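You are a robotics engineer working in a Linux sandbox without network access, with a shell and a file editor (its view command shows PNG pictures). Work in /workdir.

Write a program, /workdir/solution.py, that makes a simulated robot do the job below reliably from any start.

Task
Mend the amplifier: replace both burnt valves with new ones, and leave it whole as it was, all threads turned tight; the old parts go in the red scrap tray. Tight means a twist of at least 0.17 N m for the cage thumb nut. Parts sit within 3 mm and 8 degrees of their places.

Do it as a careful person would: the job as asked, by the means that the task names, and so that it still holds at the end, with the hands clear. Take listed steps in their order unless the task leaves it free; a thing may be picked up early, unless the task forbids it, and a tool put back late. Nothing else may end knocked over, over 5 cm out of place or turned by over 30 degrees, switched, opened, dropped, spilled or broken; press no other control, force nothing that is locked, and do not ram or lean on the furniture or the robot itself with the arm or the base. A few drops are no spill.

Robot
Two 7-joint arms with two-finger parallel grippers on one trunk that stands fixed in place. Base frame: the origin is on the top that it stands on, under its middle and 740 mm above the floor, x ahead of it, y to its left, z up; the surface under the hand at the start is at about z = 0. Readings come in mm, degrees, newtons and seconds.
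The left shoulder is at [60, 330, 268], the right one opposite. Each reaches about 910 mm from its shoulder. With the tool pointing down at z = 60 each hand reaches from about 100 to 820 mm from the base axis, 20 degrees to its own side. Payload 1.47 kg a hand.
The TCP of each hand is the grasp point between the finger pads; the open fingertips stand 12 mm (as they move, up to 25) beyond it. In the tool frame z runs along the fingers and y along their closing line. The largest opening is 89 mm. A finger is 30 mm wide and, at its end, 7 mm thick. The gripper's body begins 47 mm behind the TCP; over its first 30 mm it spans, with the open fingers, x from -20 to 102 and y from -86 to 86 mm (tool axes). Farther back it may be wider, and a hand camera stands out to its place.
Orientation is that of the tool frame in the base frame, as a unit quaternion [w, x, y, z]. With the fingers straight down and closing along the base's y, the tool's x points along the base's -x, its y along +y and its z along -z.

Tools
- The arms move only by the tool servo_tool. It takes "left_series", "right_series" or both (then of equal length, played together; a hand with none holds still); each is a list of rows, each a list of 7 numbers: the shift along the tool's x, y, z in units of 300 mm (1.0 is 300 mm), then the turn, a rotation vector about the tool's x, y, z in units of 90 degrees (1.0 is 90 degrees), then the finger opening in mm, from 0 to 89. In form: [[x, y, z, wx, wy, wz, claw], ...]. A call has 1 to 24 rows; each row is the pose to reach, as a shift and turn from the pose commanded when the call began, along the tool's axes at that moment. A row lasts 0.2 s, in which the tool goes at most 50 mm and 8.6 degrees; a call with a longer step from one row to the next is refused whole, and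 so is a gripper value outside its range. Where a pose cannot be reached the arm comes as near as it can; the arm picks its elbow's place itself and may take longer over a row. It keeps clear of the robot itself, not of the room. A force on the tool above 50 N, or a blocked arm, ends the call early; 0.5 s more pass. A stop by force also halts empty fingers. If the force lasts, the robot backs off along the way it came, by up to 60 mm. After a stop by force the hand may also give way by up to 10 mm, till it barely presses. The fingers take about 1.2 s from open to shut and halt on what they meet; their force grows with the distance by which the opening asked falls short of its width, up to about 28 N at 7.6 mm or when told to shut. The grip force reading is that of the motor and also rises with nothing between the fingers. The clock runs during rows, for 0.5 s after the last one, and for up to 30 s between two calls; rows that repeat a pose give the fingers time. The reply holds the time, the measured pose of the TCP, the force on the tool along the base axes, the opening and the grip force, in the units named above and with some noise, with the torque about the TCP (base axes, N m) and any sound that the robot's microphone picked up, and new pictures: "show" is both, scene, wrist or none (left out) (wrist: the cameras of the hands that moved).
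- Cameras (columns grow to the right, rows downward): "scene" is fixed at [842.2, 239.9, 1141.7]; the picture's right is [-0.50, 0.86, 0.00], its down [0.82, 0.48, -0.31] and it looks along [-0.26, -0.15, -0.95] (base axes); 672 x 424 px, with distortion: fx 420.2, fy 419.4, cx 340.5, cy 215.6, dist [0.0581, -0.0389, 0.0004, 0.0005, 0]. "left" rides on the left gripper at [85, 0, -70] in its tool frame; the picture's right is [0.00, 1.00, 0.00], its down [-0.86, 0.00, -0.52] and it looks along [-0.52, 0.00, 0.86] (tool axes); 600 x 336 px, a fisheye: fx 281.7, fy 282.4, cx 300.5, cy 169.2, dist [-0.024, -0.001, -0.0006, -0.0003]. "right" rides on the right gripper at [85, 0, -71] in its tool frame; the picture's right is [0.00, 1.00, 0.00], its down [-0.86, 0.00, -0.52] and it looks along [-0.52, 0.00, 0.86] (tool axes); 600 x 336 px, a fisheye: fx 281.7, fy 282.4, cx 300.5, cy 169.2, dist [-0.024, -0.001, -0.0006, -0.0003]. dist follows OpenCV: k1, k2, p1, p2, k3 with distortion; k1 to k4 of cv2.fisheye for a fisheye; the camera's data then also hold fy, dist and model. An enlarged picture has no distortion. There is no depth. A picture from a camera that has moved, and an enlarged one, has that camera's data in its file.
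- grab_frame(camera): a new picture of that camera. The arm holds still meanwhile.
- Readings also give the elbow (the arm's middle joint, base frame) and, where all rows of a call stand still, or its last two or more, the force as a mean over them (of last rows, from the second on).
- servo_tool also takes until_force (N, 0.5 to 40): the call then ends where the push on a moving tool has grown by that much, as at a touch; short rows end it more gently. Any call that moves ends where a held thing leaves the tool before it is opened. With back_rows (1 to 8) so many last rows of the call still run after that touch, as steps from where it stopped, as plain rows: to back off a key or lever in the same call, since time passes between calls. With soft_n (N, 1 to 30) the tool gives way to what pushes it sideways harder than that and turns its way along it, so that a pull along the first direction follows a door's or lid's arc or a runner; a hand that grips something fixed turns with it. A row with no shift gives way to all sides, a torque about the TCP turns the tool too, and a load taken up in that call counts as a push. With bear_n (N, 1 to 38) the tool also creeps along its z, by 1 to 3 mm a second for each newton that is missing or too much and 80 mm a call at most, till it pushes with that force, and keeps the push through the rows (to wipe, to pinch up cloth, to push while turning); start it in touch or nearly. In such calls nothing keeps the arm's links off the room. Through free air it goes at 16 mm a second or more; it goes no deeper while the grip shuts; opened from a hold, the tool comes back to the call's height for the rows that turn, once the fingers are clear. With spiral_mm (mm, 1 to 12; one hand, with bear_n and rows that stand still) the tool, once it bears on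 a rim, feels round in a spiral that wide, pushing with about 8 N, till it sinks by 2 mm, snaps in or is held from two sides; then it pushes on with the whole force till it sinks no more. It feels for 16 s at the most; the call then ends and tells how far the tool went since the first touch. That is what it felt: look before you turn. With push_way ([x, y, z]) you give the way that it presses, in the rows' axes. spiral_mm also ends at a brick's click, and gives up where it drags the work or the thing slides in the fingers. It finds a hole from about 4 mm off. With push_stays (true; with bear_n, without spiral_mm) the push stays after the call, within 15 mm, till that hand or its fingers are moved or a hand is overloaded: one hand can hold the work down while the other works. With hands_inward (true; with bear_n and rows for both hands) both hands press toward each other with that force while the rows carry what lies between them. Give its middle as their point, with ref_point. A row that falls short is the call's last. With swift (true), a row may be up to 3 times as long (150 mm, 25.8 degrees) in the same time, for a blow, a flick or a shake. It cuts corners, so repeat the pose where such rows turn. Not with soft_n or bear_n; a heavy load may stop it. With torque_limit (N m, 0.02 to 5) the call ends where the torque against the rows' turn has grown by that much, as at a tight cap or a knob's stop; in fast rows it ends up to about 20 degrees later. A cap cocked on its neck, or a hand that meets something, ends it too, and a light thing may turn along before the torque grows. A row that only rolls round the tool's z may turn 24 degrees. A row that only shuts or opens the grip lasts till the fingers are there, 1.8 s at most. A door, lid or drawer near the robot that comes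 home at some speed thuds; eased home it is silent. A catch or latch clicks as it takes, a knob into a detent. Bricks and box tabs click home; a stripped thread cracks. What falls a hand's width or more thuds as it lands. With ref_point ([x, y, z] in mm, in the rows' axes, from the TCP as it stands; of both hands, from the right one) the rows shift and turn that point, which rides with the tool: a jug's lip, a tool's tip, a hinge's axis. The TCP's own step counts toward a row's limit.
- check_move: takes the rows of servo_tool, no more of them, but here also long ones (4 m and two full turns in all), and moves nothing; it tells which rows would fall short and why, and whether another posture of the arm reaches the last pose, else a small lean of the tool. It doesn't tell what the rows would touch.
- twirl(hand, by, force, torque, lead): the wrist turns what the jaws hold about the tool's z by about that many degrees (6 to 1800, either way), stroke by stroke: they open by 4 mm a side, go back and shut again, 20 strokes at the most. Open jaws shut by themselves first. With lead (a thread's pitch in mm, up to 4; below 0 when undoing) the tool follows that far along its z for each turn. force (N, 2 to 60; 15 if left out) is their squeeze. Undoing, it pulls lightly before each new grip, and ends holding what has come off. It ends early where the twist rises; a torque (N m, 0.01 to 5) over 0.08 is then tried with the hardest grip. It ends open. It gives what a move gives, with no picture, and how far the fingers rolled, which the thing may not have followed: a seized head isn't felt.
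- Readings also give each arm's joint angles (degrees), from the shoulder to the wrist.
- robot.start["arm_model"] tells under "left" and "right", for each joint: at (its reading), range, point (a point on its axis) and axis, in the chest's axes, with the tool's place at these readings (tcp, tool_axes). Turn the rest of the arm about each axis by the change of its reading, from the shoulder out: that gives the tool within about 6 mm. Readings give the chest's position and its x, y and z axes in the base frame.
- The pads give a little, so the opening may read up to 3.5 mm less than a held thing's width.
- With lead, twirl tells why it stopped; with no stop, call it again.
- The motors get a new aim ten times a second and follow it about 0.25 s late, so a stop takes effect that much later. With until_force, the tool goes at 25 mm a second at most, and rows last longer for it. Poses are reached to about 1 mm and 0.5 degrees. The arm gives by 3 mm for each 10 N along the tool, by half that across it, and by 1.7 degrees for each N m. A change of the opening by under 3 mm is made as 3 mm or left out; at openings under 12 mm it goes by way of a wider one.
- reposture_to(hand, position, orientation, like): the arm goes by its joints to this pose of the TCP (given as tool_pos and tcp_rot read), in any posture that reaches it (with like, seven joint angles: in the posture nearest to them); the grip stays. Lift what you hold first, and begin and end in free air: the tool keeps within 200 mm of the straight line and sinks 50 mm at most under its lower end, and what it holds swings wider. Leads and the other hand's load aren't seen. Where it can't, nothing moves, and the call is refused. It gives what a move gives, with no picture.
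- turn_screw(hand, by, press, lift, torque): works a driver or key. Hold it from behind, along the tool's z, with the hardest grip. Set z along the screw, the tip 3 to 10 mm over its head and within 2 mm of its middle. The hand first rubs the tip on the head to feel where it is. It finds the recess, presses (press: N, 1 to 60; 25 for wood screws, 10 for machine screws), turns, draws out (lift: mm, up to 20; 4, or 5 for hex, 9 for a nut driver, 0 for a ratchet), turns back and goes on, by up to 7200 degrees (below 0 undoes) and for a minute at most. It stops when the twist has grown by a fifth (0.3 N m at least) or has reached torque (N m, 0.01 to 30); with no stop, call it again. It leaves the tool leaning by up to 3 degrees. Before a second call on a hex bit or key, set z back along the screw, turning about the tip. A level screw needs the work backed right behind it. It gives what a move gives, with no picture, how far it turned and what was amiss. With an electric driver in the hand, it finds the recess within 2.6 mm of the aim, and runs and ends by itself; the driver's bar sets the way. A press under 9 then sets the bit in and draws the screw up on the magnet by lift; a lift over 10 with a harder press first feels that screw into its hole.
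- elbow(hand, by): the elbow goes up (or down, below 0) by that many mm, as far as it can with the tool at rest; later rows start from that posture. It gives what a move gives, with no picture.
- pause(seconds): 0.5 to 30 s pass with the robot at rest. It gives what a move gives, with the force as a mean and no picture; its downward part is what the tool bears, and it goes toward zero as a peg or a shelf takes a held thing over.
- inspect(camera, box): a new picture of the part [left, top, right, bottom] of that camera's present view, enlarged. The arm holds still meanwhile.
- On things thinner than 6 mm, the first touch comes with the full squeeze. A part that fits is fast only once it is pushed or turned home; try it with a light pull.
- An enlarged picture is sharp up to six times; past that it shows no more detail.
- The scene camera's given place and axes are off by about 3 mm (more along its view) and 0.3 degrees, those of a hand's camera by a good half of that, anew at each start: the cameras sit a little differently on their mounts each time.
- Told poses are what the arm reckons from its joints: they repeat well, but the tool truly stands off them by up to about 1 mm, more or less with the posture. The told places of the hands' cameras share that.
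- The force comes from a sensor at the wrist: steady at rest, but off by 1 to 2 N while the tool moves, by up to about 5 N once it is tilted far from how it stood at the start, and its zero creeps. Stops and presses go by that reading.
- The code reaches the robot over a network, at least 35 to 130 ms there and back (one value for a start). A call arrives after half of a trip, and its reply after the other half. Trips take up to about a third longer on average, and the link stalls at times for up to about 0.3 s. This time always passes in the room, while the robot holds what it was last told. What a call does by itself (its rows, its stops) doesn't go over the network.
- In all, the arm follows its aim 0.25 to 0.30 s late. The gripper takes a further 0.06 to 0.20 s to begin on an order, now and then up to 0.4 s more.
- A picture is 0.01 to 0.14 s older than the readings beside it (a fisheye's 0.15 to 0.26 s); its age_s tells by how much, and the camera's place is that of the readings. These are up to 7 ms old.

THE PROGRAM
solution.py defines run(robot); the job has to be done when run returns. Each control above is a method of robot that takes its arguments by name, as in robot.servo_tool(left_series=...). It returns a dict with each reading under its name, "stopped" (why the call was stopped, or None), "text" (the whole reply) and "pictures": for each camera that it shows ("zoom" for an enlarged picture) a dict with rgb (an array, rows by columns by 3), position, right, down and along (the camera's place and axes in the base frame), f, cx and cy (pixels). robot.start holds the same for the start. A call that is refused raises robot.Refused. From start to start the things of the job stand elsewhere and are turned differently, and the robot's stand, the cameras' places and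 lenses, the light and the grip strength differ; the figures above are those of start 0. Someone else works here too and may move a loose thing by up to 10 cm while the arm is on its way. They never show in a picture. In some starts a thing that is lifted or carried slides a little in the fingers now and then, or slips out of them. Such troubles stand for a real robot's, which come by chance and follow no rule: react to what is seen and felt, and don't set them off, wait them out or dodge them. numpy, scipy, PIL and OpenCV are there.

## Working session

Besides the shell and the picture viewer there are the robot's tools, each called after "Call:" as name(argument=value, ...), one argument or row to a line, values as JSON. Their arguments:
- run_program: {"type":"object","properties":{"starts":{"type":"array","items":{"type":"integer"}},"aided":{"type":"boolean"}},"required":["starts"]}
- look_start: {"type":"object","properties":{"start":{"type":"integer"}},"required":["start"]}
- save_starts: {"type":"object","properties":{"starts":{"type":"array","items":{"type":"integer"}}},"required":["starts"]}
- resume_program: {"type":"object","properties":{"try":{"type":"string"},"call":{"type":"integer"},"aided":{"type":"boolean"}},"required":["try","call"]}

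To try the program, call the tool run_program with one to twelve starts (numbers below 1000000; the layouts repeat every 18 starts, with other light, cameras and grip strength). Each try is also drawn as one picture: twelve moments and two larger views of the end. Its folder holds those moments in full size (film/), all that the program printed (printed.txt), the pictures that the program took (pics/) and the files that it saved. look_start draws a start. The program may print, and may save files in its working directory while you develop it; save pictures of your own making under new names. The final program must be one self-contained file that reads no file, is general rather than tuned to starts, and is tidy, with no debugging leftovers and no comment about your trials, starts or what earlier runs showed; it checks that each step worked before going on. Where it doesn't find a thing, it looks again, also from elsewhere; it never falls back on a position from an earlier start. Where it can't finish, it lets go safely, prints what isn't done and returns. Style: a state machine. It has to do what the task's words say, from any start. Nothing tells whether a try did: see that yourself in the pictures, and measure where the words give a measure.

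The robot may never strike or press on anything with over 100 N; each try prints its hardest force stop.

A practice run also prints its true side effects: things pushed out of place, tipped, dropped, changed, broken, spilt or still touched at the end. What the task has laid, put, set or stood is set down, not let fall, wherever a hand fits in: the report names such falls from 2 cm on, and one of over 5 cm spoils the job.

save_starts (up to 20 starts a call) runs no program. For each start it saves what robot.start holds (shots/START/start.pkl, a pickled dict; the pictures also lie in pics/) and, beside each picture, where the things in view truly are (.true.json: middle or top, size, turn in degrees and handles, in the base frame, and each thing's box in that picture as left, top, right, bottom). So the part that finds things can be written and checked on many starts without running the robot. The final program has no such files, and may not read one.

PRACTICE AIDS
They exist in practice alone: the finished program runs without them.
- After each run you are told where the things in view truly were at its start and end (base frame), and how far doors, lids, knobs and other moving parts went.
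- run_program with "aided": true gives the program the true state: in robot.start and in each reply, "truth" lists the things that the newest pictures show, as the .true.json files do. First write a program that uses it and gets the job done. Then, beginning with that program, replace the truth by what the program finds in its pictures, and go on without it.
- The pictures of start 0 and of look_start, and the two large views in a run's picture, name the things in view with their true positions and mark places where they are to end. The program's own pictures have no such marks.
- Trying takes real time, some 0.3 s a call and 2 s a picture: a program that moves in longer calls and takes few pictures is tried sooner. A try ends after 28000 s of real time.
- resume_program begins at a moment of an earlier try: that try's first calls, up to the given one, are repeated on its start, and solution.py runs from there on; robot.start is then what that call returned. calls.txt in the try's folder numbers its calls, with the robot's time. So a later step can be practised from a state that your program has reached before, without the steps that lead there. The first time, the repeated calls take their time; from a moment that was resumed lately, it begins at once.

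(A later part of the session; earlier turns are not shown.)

```bash
cd /workdir && ls && wc -l src/*.py && cat mk.sh
```

```text
__pycache__
dbg.py
lab.py
m1.py
m2.py
m3.py
m_a.txt
m_b.txt
mk.sh
mock.py
mont.py
old
pics
pk.py
runs
shots
solution.py
src
start0
sumtruth.py
t1.py
t10.py
t11.py
t12.py
t13.py
t2.py
t3.py
t4.py
t5.py
t6.py
t7.py
t8.py
t9.py
ts.sh
tt.sh
v
   147 src/a_geom.py
   216 src/b_arm.py
    70 src/base0.py
   136 src/c_view.py
   191 src/d_fit.py
    91 src/dev.py
    19 src/e1.py
    22 src/e2.py
    31 src/e3.py
    25 src/e4.py
    57 src/e5.py
    39 src/e6.py
    25 src/e7.py
    17 src/e8.py
    79 src/e_plan.py
   206 src/f_things.py
   165 src/g_room.py
   421 src/h_hand.py
   630 src/i_job.py
  2587 total
#!/bin/bash
# mk.sh name... : solution.py = library + named parts
cd /workdir/src; cat [a-z]_*.py $(for n in "$@"; do echo $n.py; done) > ../solution.py; python3 -m py_compile ../solution.py
```

```bash
cd /workdir && cat src/a_geom.py src/b_arm.py
```

```text
"""Mends the amplifier: takes off the thumb nuts and the cage, scraps the two burnt valves, plugs in the new ones
with their stripes to the arrows, and puts the cage back under tight nuts.

Lengths are in mm, angles in degrees, forces in N. Things are found roughly by their colours and then exactly by
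fitting their outlines to pictures. The state machine is the class Job, at the end."""

import collections
import copy
import itertools
import math

import cv2
import numpy as np
from scipy import ndimage, spatial
from scipy.spatial.transform import Rotation

EX, EY, EZ = np.eye(3)
DOWN = np.diag([-1.0, 1.0, -1.0])
HANDS = ("left", "right")


# ---------------------------------------------------------------- geometry

def vec(*values):
    return np.array(values, float)


def norm(v):
    return float(np.linalg.norm(v))


def unit(v):
    return np.asarray(v, float) / max(norm(v), 1e-12)


def wrap(degrees, period=360.0):
    return (degrees + period / 2) % period - period / 2


def turn(axis, degrees):
    return Rotation.from_rotvec(unit(axis) * math.radians(degrees)).as_matrix()


def rotvec(R):
    return Rotation.from_matrix(R).as_rotvec(degrees=True)


def from_rotvec(w):
    return Rotation.from_rotvec(w, degrees=True).as_matrix()


def heading(v):
    return math.degrees(math.atan2(v[1], v[0]))


def level(degrees):
    return vec(math.cos(math.radians(degrees)), math.sin(math.radians(degrees)), 0)


def angle_between(a, b):
    return math.degrees(math.acos(np.clip(unit(a) @ unit(b), -1, 1)))


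def axes_from(z, x):
    """The frame with this z whose x lies as near to the given x as it can."""
    z = unit(z)
    x = unit(x - (x @ z) * z)
    return np.column_stack([x, np.cross(z, x), z])


def pointing_down(camera_side, lean=0.0):
    """Tool axes with the camera at that heading; a lean swings the fingers toward the camera's side."""
    return axes_from(-EZ, level(camera_side)) @ turn(EY, lean)


class Pose:
    """A rigid placement: a frame's origin p and axes R."""

    def __init__(self, p, R):
        self.p, self.R = np.array(p, float), np.array(R, float)

    def __mul__(self, other):
        return Pose(self.p + self.R @ other.p, self.R @ other.R)

    def __call__(self, points):
        return np.asarray(points, float) @ self.R.T + self.p

    def inverse(self):
        return Pose(-self.R.T @ self.p, self.R.T)

    def moved(self, shift):
        return Pose(self.p + shift, self.R)

    def advanced(self, distance):
        return self.moved(self.R[:, 2] * distance)

    def toward(self, other, share):
        w = rotvec(self.R.T @ other.R)
        return Pose(self.p + share * (other.p - self.p), self.R @ from_rotvec(share * w))

    def gap(self, other):
        return norm(other.p - self.p), norm(rotvec(self.R.T @ other.R))

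    @property
    def yaw(self):
        return heading(self.R[:, 0])


def flat_pose(x, y, yaw, z=0.0):
    return Pose([x, y, z], turn(EZ, yaw))


# A box is a (pose, low corner, high corner).

def box(pose, xs, ys, zs):
    return pose, vec(min(xs), min(ys), min(zs)), vec(max(xs), max(ys), max(zs))


def rod(a, b, radius):
    way = b - a
    return box(Pose(a, axes_from(way, np.cross(way, EZ + 0.01 * EX))), (-radius, radius), (-radius, radius),
               (-radius / 2, norm(way) + radius / 2))


def hidden_by(boxes, eye, points):
    """Which points lie behind one of the boxes, seen from the eye."""
    hidden = np.zeros(points.shape[:-1], bool)
    for pose, low, high in boxes:
        inverse = pose.inverse()
        start = inverse(eye)
        way = inverse(points) - start
        way[np.abs(way) < 1e-9] = 1e-9
        a, b = (low - start) / way, (high - start) / way
        enter, leave = np.minimum(a, b).max(-1), np.maximum(a, b).min(-1)
        hidden |= (enter < leave) & (enter < 1) & (leave > 0)
    return hidden


def distance_to(boxes, points):
    """How far each point is from the nearest box; negative inside one."""
    nearest = np.full(points.shape[:-1], np.inf)
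    for pose, low, high in boxes:
        beyond = np.abs(pose.inverse()(points) - (low + high) / 2) - (high - low) / 2
        nearest = np.minimum(nearest, np.linalg.norm(np.maximum(beyond, 0), axis=-1) + np.minimum(beyond.max(-1), 0))
    return nearest


# ---------------------------------------------------------------- arms

class Setback(Exception):
    """A step did not work."""


class Kinematics:
    """One arm's joint chain, from the model that the robot gives at the start."""

    def __init__(self, model, chest):
        self.rest = np.array(model["at"], float)
        self.low, self.high = np.array(model["range"], float).T
        self.points = chest(model["point"])
        self.axes = np.array([unit(chest.R @ a) for a in model["axis"]])
        u, _, vt = np.linalg.svd(chest.R @ np.array(model["tool_axes"]).T)
        self.tool = Pose(chest(model["tcp"]), u @ vt)
        self.shoulder = self.points[0]

    def forward(self, joints):
        """The tool's pose, and each joint's point and axis."""
        turns = Rotation.from_rotvec(self.axes * np.radians(joints - self.rest)[:, None]).as_matrix()
        p, R = np.zeros(3), np.eye(3)
        points, axes = np.empty((7, 3)), np.empty((7, 3))
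        for i in range(7):
            points[i], axes[i] = p + R @ self.points[i], R @ self.axes[i]
            R = R @ turns[i]
            p = points[i] - R @ self.points[i]
        return Pose(p, R) * self.tool, points, axes

    def solve(self, pose, seed, margin=4.0):
        """Joint angles near the seed, the elbow a little higher, that reach the pose; or None. The last joint is left free."""
        joints = np.array(seed, float)
        low, high = np.r_[self.low[:6] + margin, -720], np.r_[self.high[:6] - margin, 720]
        joints[2] *= 0.9
        for _ in range(40):
            tool, points, axes = self.forward(joints)
            error = np.r_[(pose.p - tool.p) / 300, np.radians(rotvec(pose.R @ tool.R.T))]
            if norm(error) < 3e-3:
                return joints
            J = np.vstack([np.cross(axes, tool.p - points).T / 300, axes.T])
            error *= min(1.0, 0.4 / norm(error))
            for _ in range(2):
                step = J.T @ np.linalg.solve(J @ J.T + (1e-4 + 0.02 * norm(error)) * np.eye(6), error)
                J = J * (np.where(step > 0, high - joints, joints - low) > 0.01)
            joints = np.clip(joints + np.degrees(step), low, high)
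        return None


def fingertip(opening):
    """How far the fingertips stand beyond the TCP."""
    return math.sqrt(55 ** 2 - (opening / 2 - 9) ** 2) - 29.3


def gripper_points(opening):
    """Points on the skin of the gripper and its camera, in the tool frame."""
    pad, tip = opening / 2, fingertip(opening)
    finger = [(pad, tip), (pad + 3.5, tip), (pad, tip - 10), (pad, tip - 25)]
    finger += [(pad + 7 + 0.4 * back, tip - back) for back in (0, 2.5, 5, 8, 11, 15, 20, 28, 38, 50, 61)]
    points = [(x, side * y, z) for y, z in finger for side in (-1, 1) for x in (-15, -7.5, 0, 7.5, 15)]
    points += [(x, y * (pad + 41), -47) for x in (-20, -7, 7, 20) for y in np.linspace(-1, 1, 11)]
    points += [(38 * math.cos(a), 58 * math.sin(a), z) for a in np.arange(16) * math.pi / 8 for z in (-78, -115, -150)]
    points += [(x, y, -47) for x in np.linspace(32, 102, 7) for y in (-26, -13, 0, 13, 26)]
    return np.array(points + [(102, y, z) for y in (-26, 0, 26) for z in (-70, -95)])


class Arm:
    """One hand: its readings, the pose it was last told, and its moves."""

    def __init__(self, link, side):
        self.link, self.side = link, side
        start = link.latest
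        chest = Pose(start["chest position"], np.array(start["chest axes"]).T)
        self.chain = Kinematics(start["arm_model"][side], chest)
        self.aim = self.pose
        self.claw = min(89.0, self.opening)
        self.camera = self.load = None

    def reading(self, name):
        return np.array(self.link.latest[f"{self.side}_{name}"], float)

    @property
    def pose(self):
        w, x, y, z = self.reading("tcp_rot")
        return Pose(self.reading("tool_pos"), Rotation.from_quat([x, y, z, w]).as_matrix())

    @property
    def joints(self):
        return self.reading("joint angles")

    @property
    def force(self):
        return self.reading("wrist_force")

    @property
    def torque(self):
        return self.reading("wrist_torque")

    @property
    def opening(self):
        return float(self.reading("opening"))

    def finger_boxes(self):
        tool, pad, tip = self.pose, self.opening / 2, fingertip(self.opening)
        return [item for side in (-1, 1) for item in (
            box(tool, (-16, 16), (side * (pad - 0.5), side * (pad + 10)), (tip - 40, tip + 1)),
            box(tool, (-18, 18), (side * (pad + 2), side * (pad + 38)), (-60, tip - 30)))]

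    def shape(self, with_camera=True):
        """Boxes round the arm as it stands."""
        tool, points = self.pose, self.chain.forward(self.joints)[1]
        boxes = [rod(points[a], points[b], radius) for a, b, radius in ((0, 2, 68), (3, 4, 85), (4, 6, 56))]
        boxes += [rod(points[0] * (1, 1, 0), points[0], 65), box(tool, (-38, 38), (-60, 60), (-150, -55))]
        return boxes + self.finger_boxes() + ([box(tool, (30, 104), (-30, 30), (-120, -47))] if with_camera else [])

    def play(self, steps, **options):
        """Runs (pose, opening) rows. Returns why the call was stopped, or None."""
        for first in range(0, len(steps), 24):
            part, rows, roll = steps[first:first + 24], [], np.zeros(3)
            for pose, claw in part:
                shift = self.aim.inverse() * pose
                w = rotvec(shift.R)
                if norm(w) > 1e-6 and norm(w - roll) > 180:
                    w = w - 360 * unit(w)
                roll = w
                rows.append([*map(float, shift.p / 300), *map(float, w / 90), float(claw)])
            stopped = self.link.call("servo_tool", **{f"{self.side}_series": rows}, **options)["stopped"]
            way = [self.aim] + [pose for pose, _ in part]
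            self.aim, self.claw = part[-1]
            distance, angle = self.aim.gap(self.pose)
            if stopped and "row's line" in stopped:
                self.aim = self.nearest_on(way)
            elif stopped or distance > 15 or angle > 5 or "bear_n" in options:
                self.aim = self.pose
            if stopped:
                return stopped
        return None

    def nearest_on(self, way):
        """The pose on a chain of rows that is nearest to the measured one."""
        here = self.pose
        poses = [a.toward(b, share) for a, b in zip(way, way[1:]) for share in np.linspace(0, 1, 41)]
        return min(poses, key=lambda pose: math.hypot(*pose.gap(here)))

    def line(self, start, end, claw, step=45.0, twist=8.0):
        distance, angle = start.gap(end)
        count = max(1, math.ceil(distance / step), math.ceil(angle / twist))
        return [(start.toward(end, k / count), claw) for k in range(1, count + 1)]

    def go(self, *poses, claw=None, step=45.0, twist=8.0, rest=0, **options):
        """Moves through the poses on straight lines."""
        claw = self.claw if claw is None else claw
        steps, start = [], self.aim
        for pose in poses:
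            steps += self.line(start, pose, claw, step, twist)
            start = pose
        return self.play(steps + steps[-1:] * rest, **options)

    def course(self, goal, start, joints):
        """The poses on a straight way to the goal and the joint angles at its end, or None.

        It rolls the way round that keeps the wrist off its stop, and never lets the wrist straighten out."""
        swing = unit(np.cross(start.R[:, 2], goal.R[:, 2])) * angle_between(start.R[:, 2], goal.R[:, 2])
        roll = rotvec((from_rotvec(swing) @ start.R).T @ goal.R)[2]

        def way(twist):
            count = max(1, math.ceil(norm(goal.p - start.p) / 45), math.ceil(abs(twist) / 20 + norm(swing) / 10))
            return [Pose(start.p + s * (goal.p - start.p), from_rotvec(s * swing) @ start.R @ turn(EZ, s * twist))
                    for s in np.arange(1, count + 1) / count]

        least_bend = min(18.0, joints[5])
        for pose in way(roll)[-1::-2][::-1]:
            joints = self.chain.solve(pose, joints)
            if joints is None or joints[5] < least_bend:
                return None
        tool, _, axes = self.chain.forward(joints)
        roll += (wrap(joints[6]) - joints[6]) * np.sign(axes[6] @ tool.R[:, 2])
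        joints[6] = wrap(joints[6])
        return (way(roll), joints) if abs(joints[6]) < self.chain.high[6] else None

    def settle(self, goal, within=0.3, tries=3):
        """Trims the aim until the measured pose is the goal."""
        for _ in range(tries):
            here = self.pose
            distance, angle = here.gap(goal)
            if distance < within and angle < 0.3:
                break
            self.go(Pose(self.aim.p + goal.p - here.p, goal.R @ here.R.T @ self.aim.R))

    def grip(self, claw, rest=0):
        self.play([(self.aim, claw)] * (1 + rest))
        return self.opening

    def rolls(self, start, degrees, claw, advance=0.0, twist=23.5):
        count = max(1, math.ceil(abs(degrees) / twist))
        return [(start * Pose(EZ * advance * k / count, turn(EZ, degrees * k / count)), claw)
                for k in range(1, count + 1)]

    def roll_room(self):
        """How far the wrist can roll about the tool's z: (back, forth), the first one negative."""
        tool, _, axes = self.chain.forward(self.joints)
        ends = np.sign(axes[6] @ tool.R[:, 2]) * (vec(self.chain.low[6], self.chain.high[6]) - self.joints[6])
        return ends.min(), ends.max()


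class Link:
    """The robot's controls, with the newest readings kept."""

    def __init__(self, robot):
        self.robot, self.latest = robot, dict(robot.start)

    def call(self, control, **arguments):
        reply = getattr(self.robot, control)(**arguments)
        self.latest.update(reply)
        return reply
```

```bash
cd /workdir && cat src/c_view.py src/d_fit.py src/e_plan.py
```

```text
# ---------------------------------------------------------------- pictures

BOX_LATTICE = np.stack(np.meshgrid(*[np.linspace(0, 1, 4)] * 3), -1).reshape(-1, 3)


def ramp(value, low, high):
    return np.clip((value - low) / (high - low), 0, 1)


def sample(image, uv):
    """Bilinear samples of an image at pixel places of any shape."""
    flat = uv.reshape(-1, 2).astype(np.float32)
    count = len(flat)
    padded = np.zeros((math.ceil(max(count, 1) / 1024) * 1024, 2), np.float32)
    padded[:count] = flat
    values = cv2.remap(image, padded.reshape(-1, 1024, 2), None, cv2.INTER_LINEAR, borderMode=cv2.BORDER_REPLICATE)
    return values.reshape(-1, *image.shape[2:])[:count].reshape(uv.shape[:-1] + image.shape[2:])


class View:
    """A picture with its camera, the pose of the tool that carried it and the boxes that may hide things in it."""

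    def __init__(self, picture, tool=None, screens=(), grey=None):
        self.rgb, self.grey = np.asarray(picture["rgb"]), grey
        self.size = vec(self.rgb.shape[1], self.rgb.shape[0])
        u, _, vt = np.linalg.svd(np.column_stack([picture[k] for k in ("right", "down", "along")]))
        self.pose = Pose(picture["position"], u @ vt)
        self.f = vec(picture["f"], picture.get("fy", picture["f"]))
        self.centre = vec(picture["cx"], picture["cy"])
        self.model, self.dist = picture.get("model"), picture.get("dist")
        self.tool, self.screens, self.blurred = tool, list(screens), {}

    def placed(self, pose):
        """The same picture, taken as seen from another camera pose."""
        view = copy.copy(self)
        view.pose = pose
        return view

    def project(self, points):
        c = (np.asarray(points, float) - self.pose.p) @ self.pose.R
        if self.model == "fisheye":
            r = np.maximum(np.hypot(c[..., 0], c[..., 1]), 1e-9)
            a = np.minimum(np.arctan2(r, c[..., 2]), 1.8)
            xy = c[..., :2] * (a * np.polyval([*self.dist[::-1], 1], a * a) / r)[..., None]
        else:
            xy = c[..., :2] / np.maximum(c[..., 2:], 1e-3)
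            if self.model == "radial":
                k1, k2, p1, p2, k3 = self.dist
                x, y = xy[..., 0], xy[..., 1]
                r2 = np.minimum(x * x + y * y, 1.6)
                gain = 1 + k1 * r2 + k2 * r2 ** 2 + k3 * r2 ** 3
                xy = np.stack([x * gain + 2 * p1 * x * y + p2 * (r2 + 2 * x * x),
                               y * gain + p1 * (r2 + 2 * y * y) + 2 * p2 * x * y], -1)
        return xy * self.f + self.centre

    def within(self, uv, border=1.0):
        inside = np.all((uv >= border) & (uv <= self.size - 1 - border), axis=-1)
        if self.model == "fisheye":
            inside &= np.linalg.norm((uv - self.centre) / self.f, axis=-1) < 1.03
        return inside

    def sees(self, points, screens=()):
        """The points' pixels, and which of them are in sight."""
        uv = self.project(points)
        seen = self.within(uv)
        seen[seen] = ~hidden_by(self.screens + list(screens), self.pose.p, points[seen])
        return uv, seen

    def mask(self, boxes=()):
        """1 at the pixels that neither these boxes nor the robot cover."""
        clear = np.ones(self.rgb.shape[:2], np.uint8)
        for pose, low, high in self.screens + list(boxes):
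            points = pose(low + (high - low) * BOX_LATTICE)
            uv = self.project(points[(points - self.pose.p) @ self.pose.R[:, 2] > 10])
            if len(uv) > 2:
                cv2.fillConvexPoly(clear, cv2.convexHull(np.clip(uv, -9000, 9000).astype(np.int32)), 0)
        return clear

    def colours(self, grain, point):
        """The picture in units of the table's grey, blurred over that many millimetres at the point."""
        key = "tints", round(max(0.6, grain * self.scale(point)), 1)
        if key not in self.blurred:
            self.blurred[key] = cv2.GaussianBlur((self.rgb / self.grey).astype(np.float32), (0, 0), key[1])
        return self.blurred[key]

    def table_grey(self):
        xs, ys = np.meshgrid(np.arange(350, 780, 8.0), np.arange(-500, 500, 8.0))
        uv, seen = self.sees(np.stack([xs, ys, 0 * xs], -1))
        colours = sample(self.rgb, uv[seen]).astype(float) + 1
        return np.median(colours[colours.max(1) < 1.3 * colours.min(1)], 0)

    def scale(self, point):
        """Pixels to the millimetre at that point."""
        offset = point - self.pose.p
        return self.f[0] / (norm(offset) if self.model == "fisheye" else max(offset @ self.pose.R[:, 2], 1.0))

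    def softened(self, blur):
        """The picture's logarithm, blurred, so that edges count by their contrast."""
        key = round(blur, 1)
        if key not in self.blurred:
            self.blurred[key] = cv2.GaussianBlur(np.log(self.rgb.astype(np.float32) + 20), (0, 0), key)
        return self.blurred[key]


class Camera:
    """The scene camera, or one that rides on an arm; error is how far it sits off its told place, in tool axes."""

    def __init__(self, link, name, arms):
        self.link, self.name, self.arms, self.arm = link, name, arms, arms.get(name)
        self.error, self.grey = np.zeros(3), None
        self.lens = self.view_of(link.latest["pictures"][name])
        self.grey = self.lens.grey = self.lens.table_grey()
        self.mount = self.arm.pose.inverse() * self.lens.pose if self.arm else None

    def view_of(self, picture):
        screens = [box for arm in self.arms.values() for box in arm.shape(with_camera=arm is not self.arm)]
        view = View(picture, self.arm.pose if self.arm else None, screens, self.grey)
        return view.placed(view.pose.moved(view.tool.R @ self.error)) if self.arm else view

    def whole(self):
        return self.view_of(self.link.call("grab_frame", camera=self.name)["pictures"][self.name])

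    def close_up(self, point, radius):
        """An enlarged picture of a ball round the point."""
        lens = self.lens.placed(self.arm.pose * self.mount) if self.arm else self.lens
        half = min(max(16.0, radius * lens.scale(point)), lens.size[0] / 2)
        middle = np.clip(lens.project(point), 16, lens.size - 16)
        box = np.r_[np.maximum(middle - half, 0), np.minimum(middle + half, lens.size)]
        return self.view_of(self.link.call("inspect", camera=self.name, box=[int(v) for v in box])["pictures"]["zoom"])

    def vantage(self, point, axes, distance, slant=18.0):
        """The tool's pose with these axes that shows the point from that far, clear of the fingers."""
        ray = vec(-math.sin(math.radians(slant)), 0, math.cos(math.radians(slant)))
        return Pose(point - axes @ (self.mount.p + distance * ray), axes)


# ---------------------------------------------------------------- fitting outlines to pictures
# An outline is a table with a row for each edge point: place (3), tangent (3), outward way (3) and shade,
# which is 1 where the inner side is the darker one, -1 where it is the lighter one and 0 where either may be.

def edge_rows(places, tangents, outward, shade):
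    rows = np.empty((len(places), 10))
    rows[:, :3], rows[:, 3:6], rows[:, 6:9], rows[:, 9] = places, tangents, outward, shade
    return rows


def straight_edge(a, b, outward, shade=0, count=12):
    share = (np.arange(count)[:, None] + 0.5) / count
    a, b = np.asarray(a, float), np.asarray(b, float)
    return edge_rows(a + share * (b - a), unit(b - a), outward, shade)


def round_edge(centre, radius, shade=0, count=48):
    a = np.arange(count) * 2 * math.pi / count
    radial = np.column_stack([np.cos(a), np.sin(a), np.zeros(count)])
    return edge_rows(centre + radius * radial, np.cross(EZ, radial), radial, shade)


def oblong_edge(x0, x1, y0, y1, z, shade=0, spacing=6.0):
    corners = [vec(x0, y0, z), vec(x1, y0, z), vec(x1, y1, z), vec(x0, y1, z)]
    return np.vstack([straight_edge(a, b, np.cross(unit(b - a), EZ), shade, max(4, int(norm(b - a) / spacing)))
                      for a, b in zip(corners, corners[1:] + corners[:1])])


def lathe_edges(profile, eye, shade=0, spacing=1.5):
    """The silhouette of a convex turned body, given by (height, radius) pairs, seen from the eye."""
    side, reach = math.atan2(eye[1], eye[0]), math.hypot(eye[0], eye[1])
    rows, limits = [], [0.0 if eye[2] > profile[0][0] else math.pi]
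    for (z0, r0), (z1, r1) in zip(profile, profile[1:]):
        cosine = (r0 + (r1 - r0) * (eye[2] - z0) / (z1 - z0)) / max(reach, 1e-6)
        limits.append(math.acos(np.clip(cosine, -1, 1)))
        if abs(cosine) < 1:
            for a in (side + limits[-1], side - limits[-1]):
                radial = vec(math.cos(a), math.sin(a), 0)
                rows.append(straight_edge(radial * r0 + EZ * z0, radial * r1 + EZ * z1,
                                          unit(radial * (z1 - z0) - EZ * (r1 - r0)), shade,
                                          max(1, int(math.hypot(z1 - z0, r1 - r0) / spacing))))
    limits.append(0.0 if eye[2] < profile[-1][0] else math.pi)
    for (z, r), below, above in zip(profile, limits, limits[1:]):
        rim = round_edge(EZ * z, r, shade, max(8, int(2 * math.pi * r / spacing)))
        off = np.arccos(np.clip(rim[:, 6:8] @ vec(math.cos(side), math.sin(side)), -1, 1))
        rim[:, 6:9] = rim[:, :3] - EZ * (profile[0][0] + profile[-1][0]) / 2
        rows.append(rim[(off > min(below, above)) & (off < max(below, above))])
    return np.vstack(rows)


class Fit:
    """A fitted pose; support is the share of the outline in view that lies on an edge."""

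    def __init__(self, pose, support, seen):
        self.pose, self.support, self.seen = pose, support, seen


def crossings(view, outline, pose, screens):
    """An outline's points in sight: their places, pixels, outward ways in the picture and shades; and how many it has."""
    rows = outline(pose.inverse()(view.pose.p))
    total = len(rows)
    rows = rows[view.sees(pose(rows[:, :3]) + 4 * unit(view.pose.p - pose.p), screens)[1]]
    places = pose(rows[:, :3])
    uv = view.project(places)
    across = (view.project(places + 0.1 * rows[:, 3:6] @ pose.R.T) - uv)[:, ::-1] * [1, -1]
    across /= np.linalg.norm(across, axis=1, keepdims=True) + 1e-12
    across *= np.sign(np.sum(across * (view.project(places + 0.1 * rows[:, 6:9] @ pose.R.T) - uv), 1, keepdims=True))
    return places, uv, across, rows[:, 9], total


def edge_layers(view, point, reach, faint=0.05):
    """For 16 ways, and then for 8 of either shade: how strong an edge runs across it within that reach of each pixel."""
    scale = view.scale(point)
    blur = max(0.8, 0.35 * scale)
    image = view.softened(blur).mean(-1)
    gx, gy = (cv2.Sobel(image, -1, *order) * blur / 4 for order in ((1, 0), (0, 1)))
    size = np.hypot(gx, gy) + 1e-6
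    disc = cv2.getStructuringElement(cv2.MORPH_ELLIPSE, (2 * max(1, round(reach * scale)) + 1,) * 2)
    layers = [cv2.dilate(size / (size + faint) * ramp((gx * math.cos(a) + gy * math.sin(a)) / size, 0.85, 0.96), disc)
              for a in np.arange(16) * math.pi / 8]
    return np.array(layers + [np.maximum(layers[k], layers[k + 8]) for k in range(8)])


def scan_outline(views, outline, poses, shifts, reach, screens):
    """How well the outline lies on edges for each pose moved by each shift."""
    sums, counts = np.zeros((len(poses), len(shifts))), np.zeros((len(poses), 1))
    for view in views:
        layers = edge_layers(view, poses[0].p, reach)
        for k, pose in enumerate(poses):
            places, uv, across, shade, total = crossings(view, outline, pose, screens)
            way = np.rint(np.arctan2(across[:, 1], across[:, 0]) * 8 / math.pi).astype(int)
            layer = np.where(shade == 0, 16 + way % 8, (way + 8 * (shade < 0)) % 16)
            slopes = np.stack([view.project(places + axis) - uv for axis in (EX, EY, EZ)])
            u, v = np.moveaxis(np.clip(uv + np.tensordot(shifts, slopes, 1) + 0.5, 0, view.size - 1).astype(int), -1, 0)
            sums[k] += layers[layer, v, u].sum(1) + 0.25 * (total - len(uv))
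            counts[k] += total
    return sums / counts


def edge_profiles(views, outline, pose, frame, reach, screens):
    """Edge strength across each outline point, and how each moves with shifts along and turns about the frame's axes."""
    steps = np.linspace(-reach, reach, 61)
    strengths, slopes, total = [], [], 0
    for view in views:
        places, uv, across, shade, count = crossings(view, outline, pose, screens)
        total += count
        if not len(uv):
            continue
        along, shade = across[:, ::-1] * [1, -1], shade[:, None]
        scale = view.scale(pose.p)
        blur = max(0.9, scale * reach / 30)
        image = view.softened(blur)
        spots = uv[:, None] + across[:, None] * (steps * scale)[:, None]
        slope = sum(sample(image, spots + (blur * across + k * along)[:, None])
                    - sample(image, spots + (k * along - blur * across)[:, None]) for k in (-2, 0, 2)) / 3
        either = np.linalg.norm(slope, axis=-1) / math.sqrt(3)
        strength = np.where(shade == 0, either, np.maximum(0, slope.mean(-1) * shade))
        strengths.append(strength * view.within(spots))
        motions = [np.broadcast_to(axis, places.shape) for axis in frame.R.T]
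        motions += [np.cross(axis, places - frame.p) * math.radians(1) for axis in frame.R.T]
        slopes.append(np.column_stack([np.sum((view.project(places + 0.1 * m) - uv) * across, 1) * 10 / scale
                                       for m in motions]))
    if not strengths:
        return steps, np.zeros((0, 61)), np.zeros((0, 6)), total
    return steps, np.vstack(strengths), np.vstack(slopes), total


def fit_outline(views, outline, pose, slack, screens=(), frame=None, faint=0.05, fine=0.5):
    """Moves a pose until its outline lies on the pictures' edges.

    slack is how far off the pose may be: shifts along and turns about its own axes or the frame's, 0 for what is known."""
    slack, screens, frame = np.array(slack, float), list(screens), frame or pose
    body = frame.inverse() * pose
    random, moved = np.random.default_rng(0), np.zeros(6)
    fine = max(fine, 1.5 / max(view.scale(pose.p) for view in views))
    reach = max(1.5 * slack[:3].max(), 2 * fine)
    while True:
        steps, strength, J, total = edge_profiles(views, outline, frame * body, frame, reach, screens)
        if len(J) < 12:
            return Fit(pose, 0.0, 0.0)
        worth = strength / (strength + faint)
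        spread = slack * min(1.0, reach / (1.5 * slack[:3].max()))
        mean, root = np.zeros(6), np.diag(spread * 0.6)
        for _ in range(10):
            trials = mean + random.standard_normal((500, 6)) @ root.T
            trials[0] = mean
            cells = np.clip(np.rint((trials @ J.T) / reach * 30 + 30).astype(int), 0, 60)
            merit = worth[np.arange(len(J)), cells].mean(1)
            merit -= 0.01 * np.sum(((moved + trials) / np.maximum(slack, 1e-6)) ** 2, 1)
            best = trials[np.argsort(-merit)[:40]]
            root = np.linalg.cholesky(np.cov(best.T) * 1.2 + 0.1 * root @ root.T + 1e-14 * np.eye(6))
            mean = best.mean(0)
        moved += mean
        frame = frame * Pose(mean[:3], from_rotvec(mean[3:]))
        if reach <= 3 * fine:
            break
        reach = max(reach / 2.5, 3 * fine)
    free = slack > 0
    for _ in range(3):
        steps, strength, J, total = edge_profiles(views, outline, frame * body, frame, 2 * fine, screens)
        if len(J) < 12:
            return Fit(pose, 0.0, 0.0)
        peaks = np.argmax(strength * np.exp(-0.5 * (steps / (2 * fine)) ** 2), 1)
        peak, offset = strength[np.arange(len(J)), peaks], steps[peaks]
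        prior, change = np.diag((0.3 * fine / slack[free]) ** 2), np.zeros(free.sum())
        for _ in range(8):
            error = offset - J[:, free] @ change
            weight = (peak / (peak + faint)) ** 2 / (1 + (error / (0.5 * fine)) ** 2) ** 2
            normal = J[:, free].T @ (weight[:, None] * J[:, free]) + prior
            change = np.linalg.solve(normal, J[:, free].T @ (weight * offset) - prior @ moved[free])
        step = np.zeros(6)
        step[free] = change
        moved += step
        frame = frame * Pose(step[:3], from_rotvec(step[3:]))
    return Fit(frame * body, float(np.mean((peak > 0.6 * faint) & (np.abs(error) < fine))), len(J) / total)


def mount_error(views, outline, pose, slack, height, screens=()):
    """How far a hand's camera sits off its told place, from a level outline at that height seen from several sides."""
    rows, places = [np.hstack([np.zeros((3, 2)), 0.05 * np.eye(3)])], [np.zeros(3)]
    for view in views:
        fit = fit_outline([view], outline, pose, slack, screens)
        if fit.support < 0.45:
            return None
        ray = fit.pose(EZ * height) - view.pose.p
        rows.append(np.hstack([np.eye(2), np.outer(ray[:2] / ray[2], view.tool.R[2]) - view.tool.R[:2]]))
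        places.append(fit.pose.p[:2])
    error = np.linalg.lstsq(np.vstack(rows), np.concatenate(places), rcond=None)[0][2:]
    return error if norm(error) < 9 else None


# ---------------------------------------------------------------- finding things by their colours
# A pattern is a list of (points, tint, weight): where on a thing that tint shows, or, with a weight below 0, does not.

def tint_of(colours, tint):
    """How well colours, in units of the table's grey, match a tint: 0 to 1."""
    r, g, b = np.moveaxis(colours + 0.03, -1, 0)
    light, warm, cool = (r + g + b) / 3, r / g, b / g
    if tint == "red":
        return ramp(warm, 1.3, 1.55) * ramp(cool, 0.7, 0.85)
    if tint == "wood":
        return ramp(-cool, -0.93, -0.85) * ramp(-warm, -1.45, -1.3) * ramp(light, 0.6, 0.9)
    if tint == "yellow":
        return ramp(-cool, -0.75, -0.55) * ramp(warm, 0.95, 1.08) * ramp(-warm, -1.7, -1.45)
    if tint == "dark":
        return ramp(-light, -0.8, -0.45) * ramp(-warm, -1.5, -1.3) * ramp(warm, 0.6, 0.75)
    if tint == "black":
        return ramp(-light, -0.75, -0.3) * ramp(-warm, -1.3, -1.15) * ramp(warm, 0.75, 0.88) * ramp(cool, 0.72, 0.88)
    neutral = ramp(-np.hypot(warm - 1, cool - 1), -0.16, -0.09)
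    return neutral * ramp(light, 0.5, 0.65) * (ramp(-light, -1.6, -1.35) if tint == "table" else 1)


def spots(xs, ys, z):
    return [(x, y, z) for x in xs for y in ys]


def ring(radius, count, z):
    return [(*(radius * level(k * 360 / count))[:2], z) for k in range(count)]


def both(*values):
    return [*values, *(-v for v in values)]


class Plan:
    """Pictures laid out on level planes over a part of the table."""

    def __init__(self, views, centre, half, step, hidden=()):
        self.step, self.centre, self.layers = step, vec(centre[0], centre[1], 0), {}
        self.half = np.ceil(np.broadcast_to(half, 2) / step).astype(int)
        self.pictures = [(view, view.colours(0.4 * step, self.centre), view.mask(hidden)) for view in views]

    def cells(self, z, rim=0):
        xs, ys = (np.arange(-n - rim, n + rim + 1) * self.step for n in self.half)
        return self.centre + np.stack([*np.meshgrid(xs, ys, indexing="ij"), np.full((len(xs), len(ys)), z)], -1)

    def tints(self, z, tint, rim=0):
        """For each picture: the tint's match at each cell, and whether the cell is in sight."""
        if (z, rim) not in self.layers:
            cells = self.cells(z, rim)
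            places = [view.project(cells) for view, _, _ in self.pictures]
            self.layers[z, rim] = [(sample(colours, uv), view.within(uv) & (sample(mask, uv) > 0))
                                   for (view, colours, mask), uv in zip(self.pictures, places)]
        return (np.array([tint_of(colours, tint) for colours, _ in self.layers[z, rim]]),
                np.array([seen for _, seen in self.layers[z, rim]]))

    def locate(self, pattern, yaws, count=1, apart=40.0):
        """The best places for a pattern: (merit from -1 to 1, pose) pairs."""
        probes = [(point, tint, weight / len(points)) for points, tint, weight in pattern for point in points]
        rim = math.ceil(max(math.hypot(x, y) for (x, y, _), _, _ in probes) / self.step)
        evidence = {}
        for z, tint in {(z, tint) for (_, _, z), tint, _ in probes}:
            match, seen = self.tints(z, tint, rim)
            evidence[z, tint] = (((2 * match - 1) * seen).sum(0) / np.maximum(seen.sum(0), 1)).astype(np.float32)
        nx, ny = 2 * self.half + 1
        merits = np.zeros((len(yaws), nx, ny), np.float32)
        for merit, yaw in zip(merits, yaws):
            R = turn(EZ, yaw)
            for point, tint, weight in probes:
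                i, j = rim + np.rint(R[:2] @ point / self.step).astype(int)
                merit += np.float32(weight) * evidence[point[2], tint][i:i + nx, j:j + ny]
        merits /= sum(abs(weight) for _, _, weight in pattern)
        best, cells, found = merits.max(0), self.cells(0.0), []
        for _ in range(count):
            i, j = np.unravel_index(best.argmax(), best.shape)
            found.append((float(best[i, j]), Pose(cells[i, j], turn(EZ, yaws[merits[:, i, j].argmax()]))))
            best[np.linalg.norm(cells - cells[i, j], axis=-1) < apart] = -1
        return found
```

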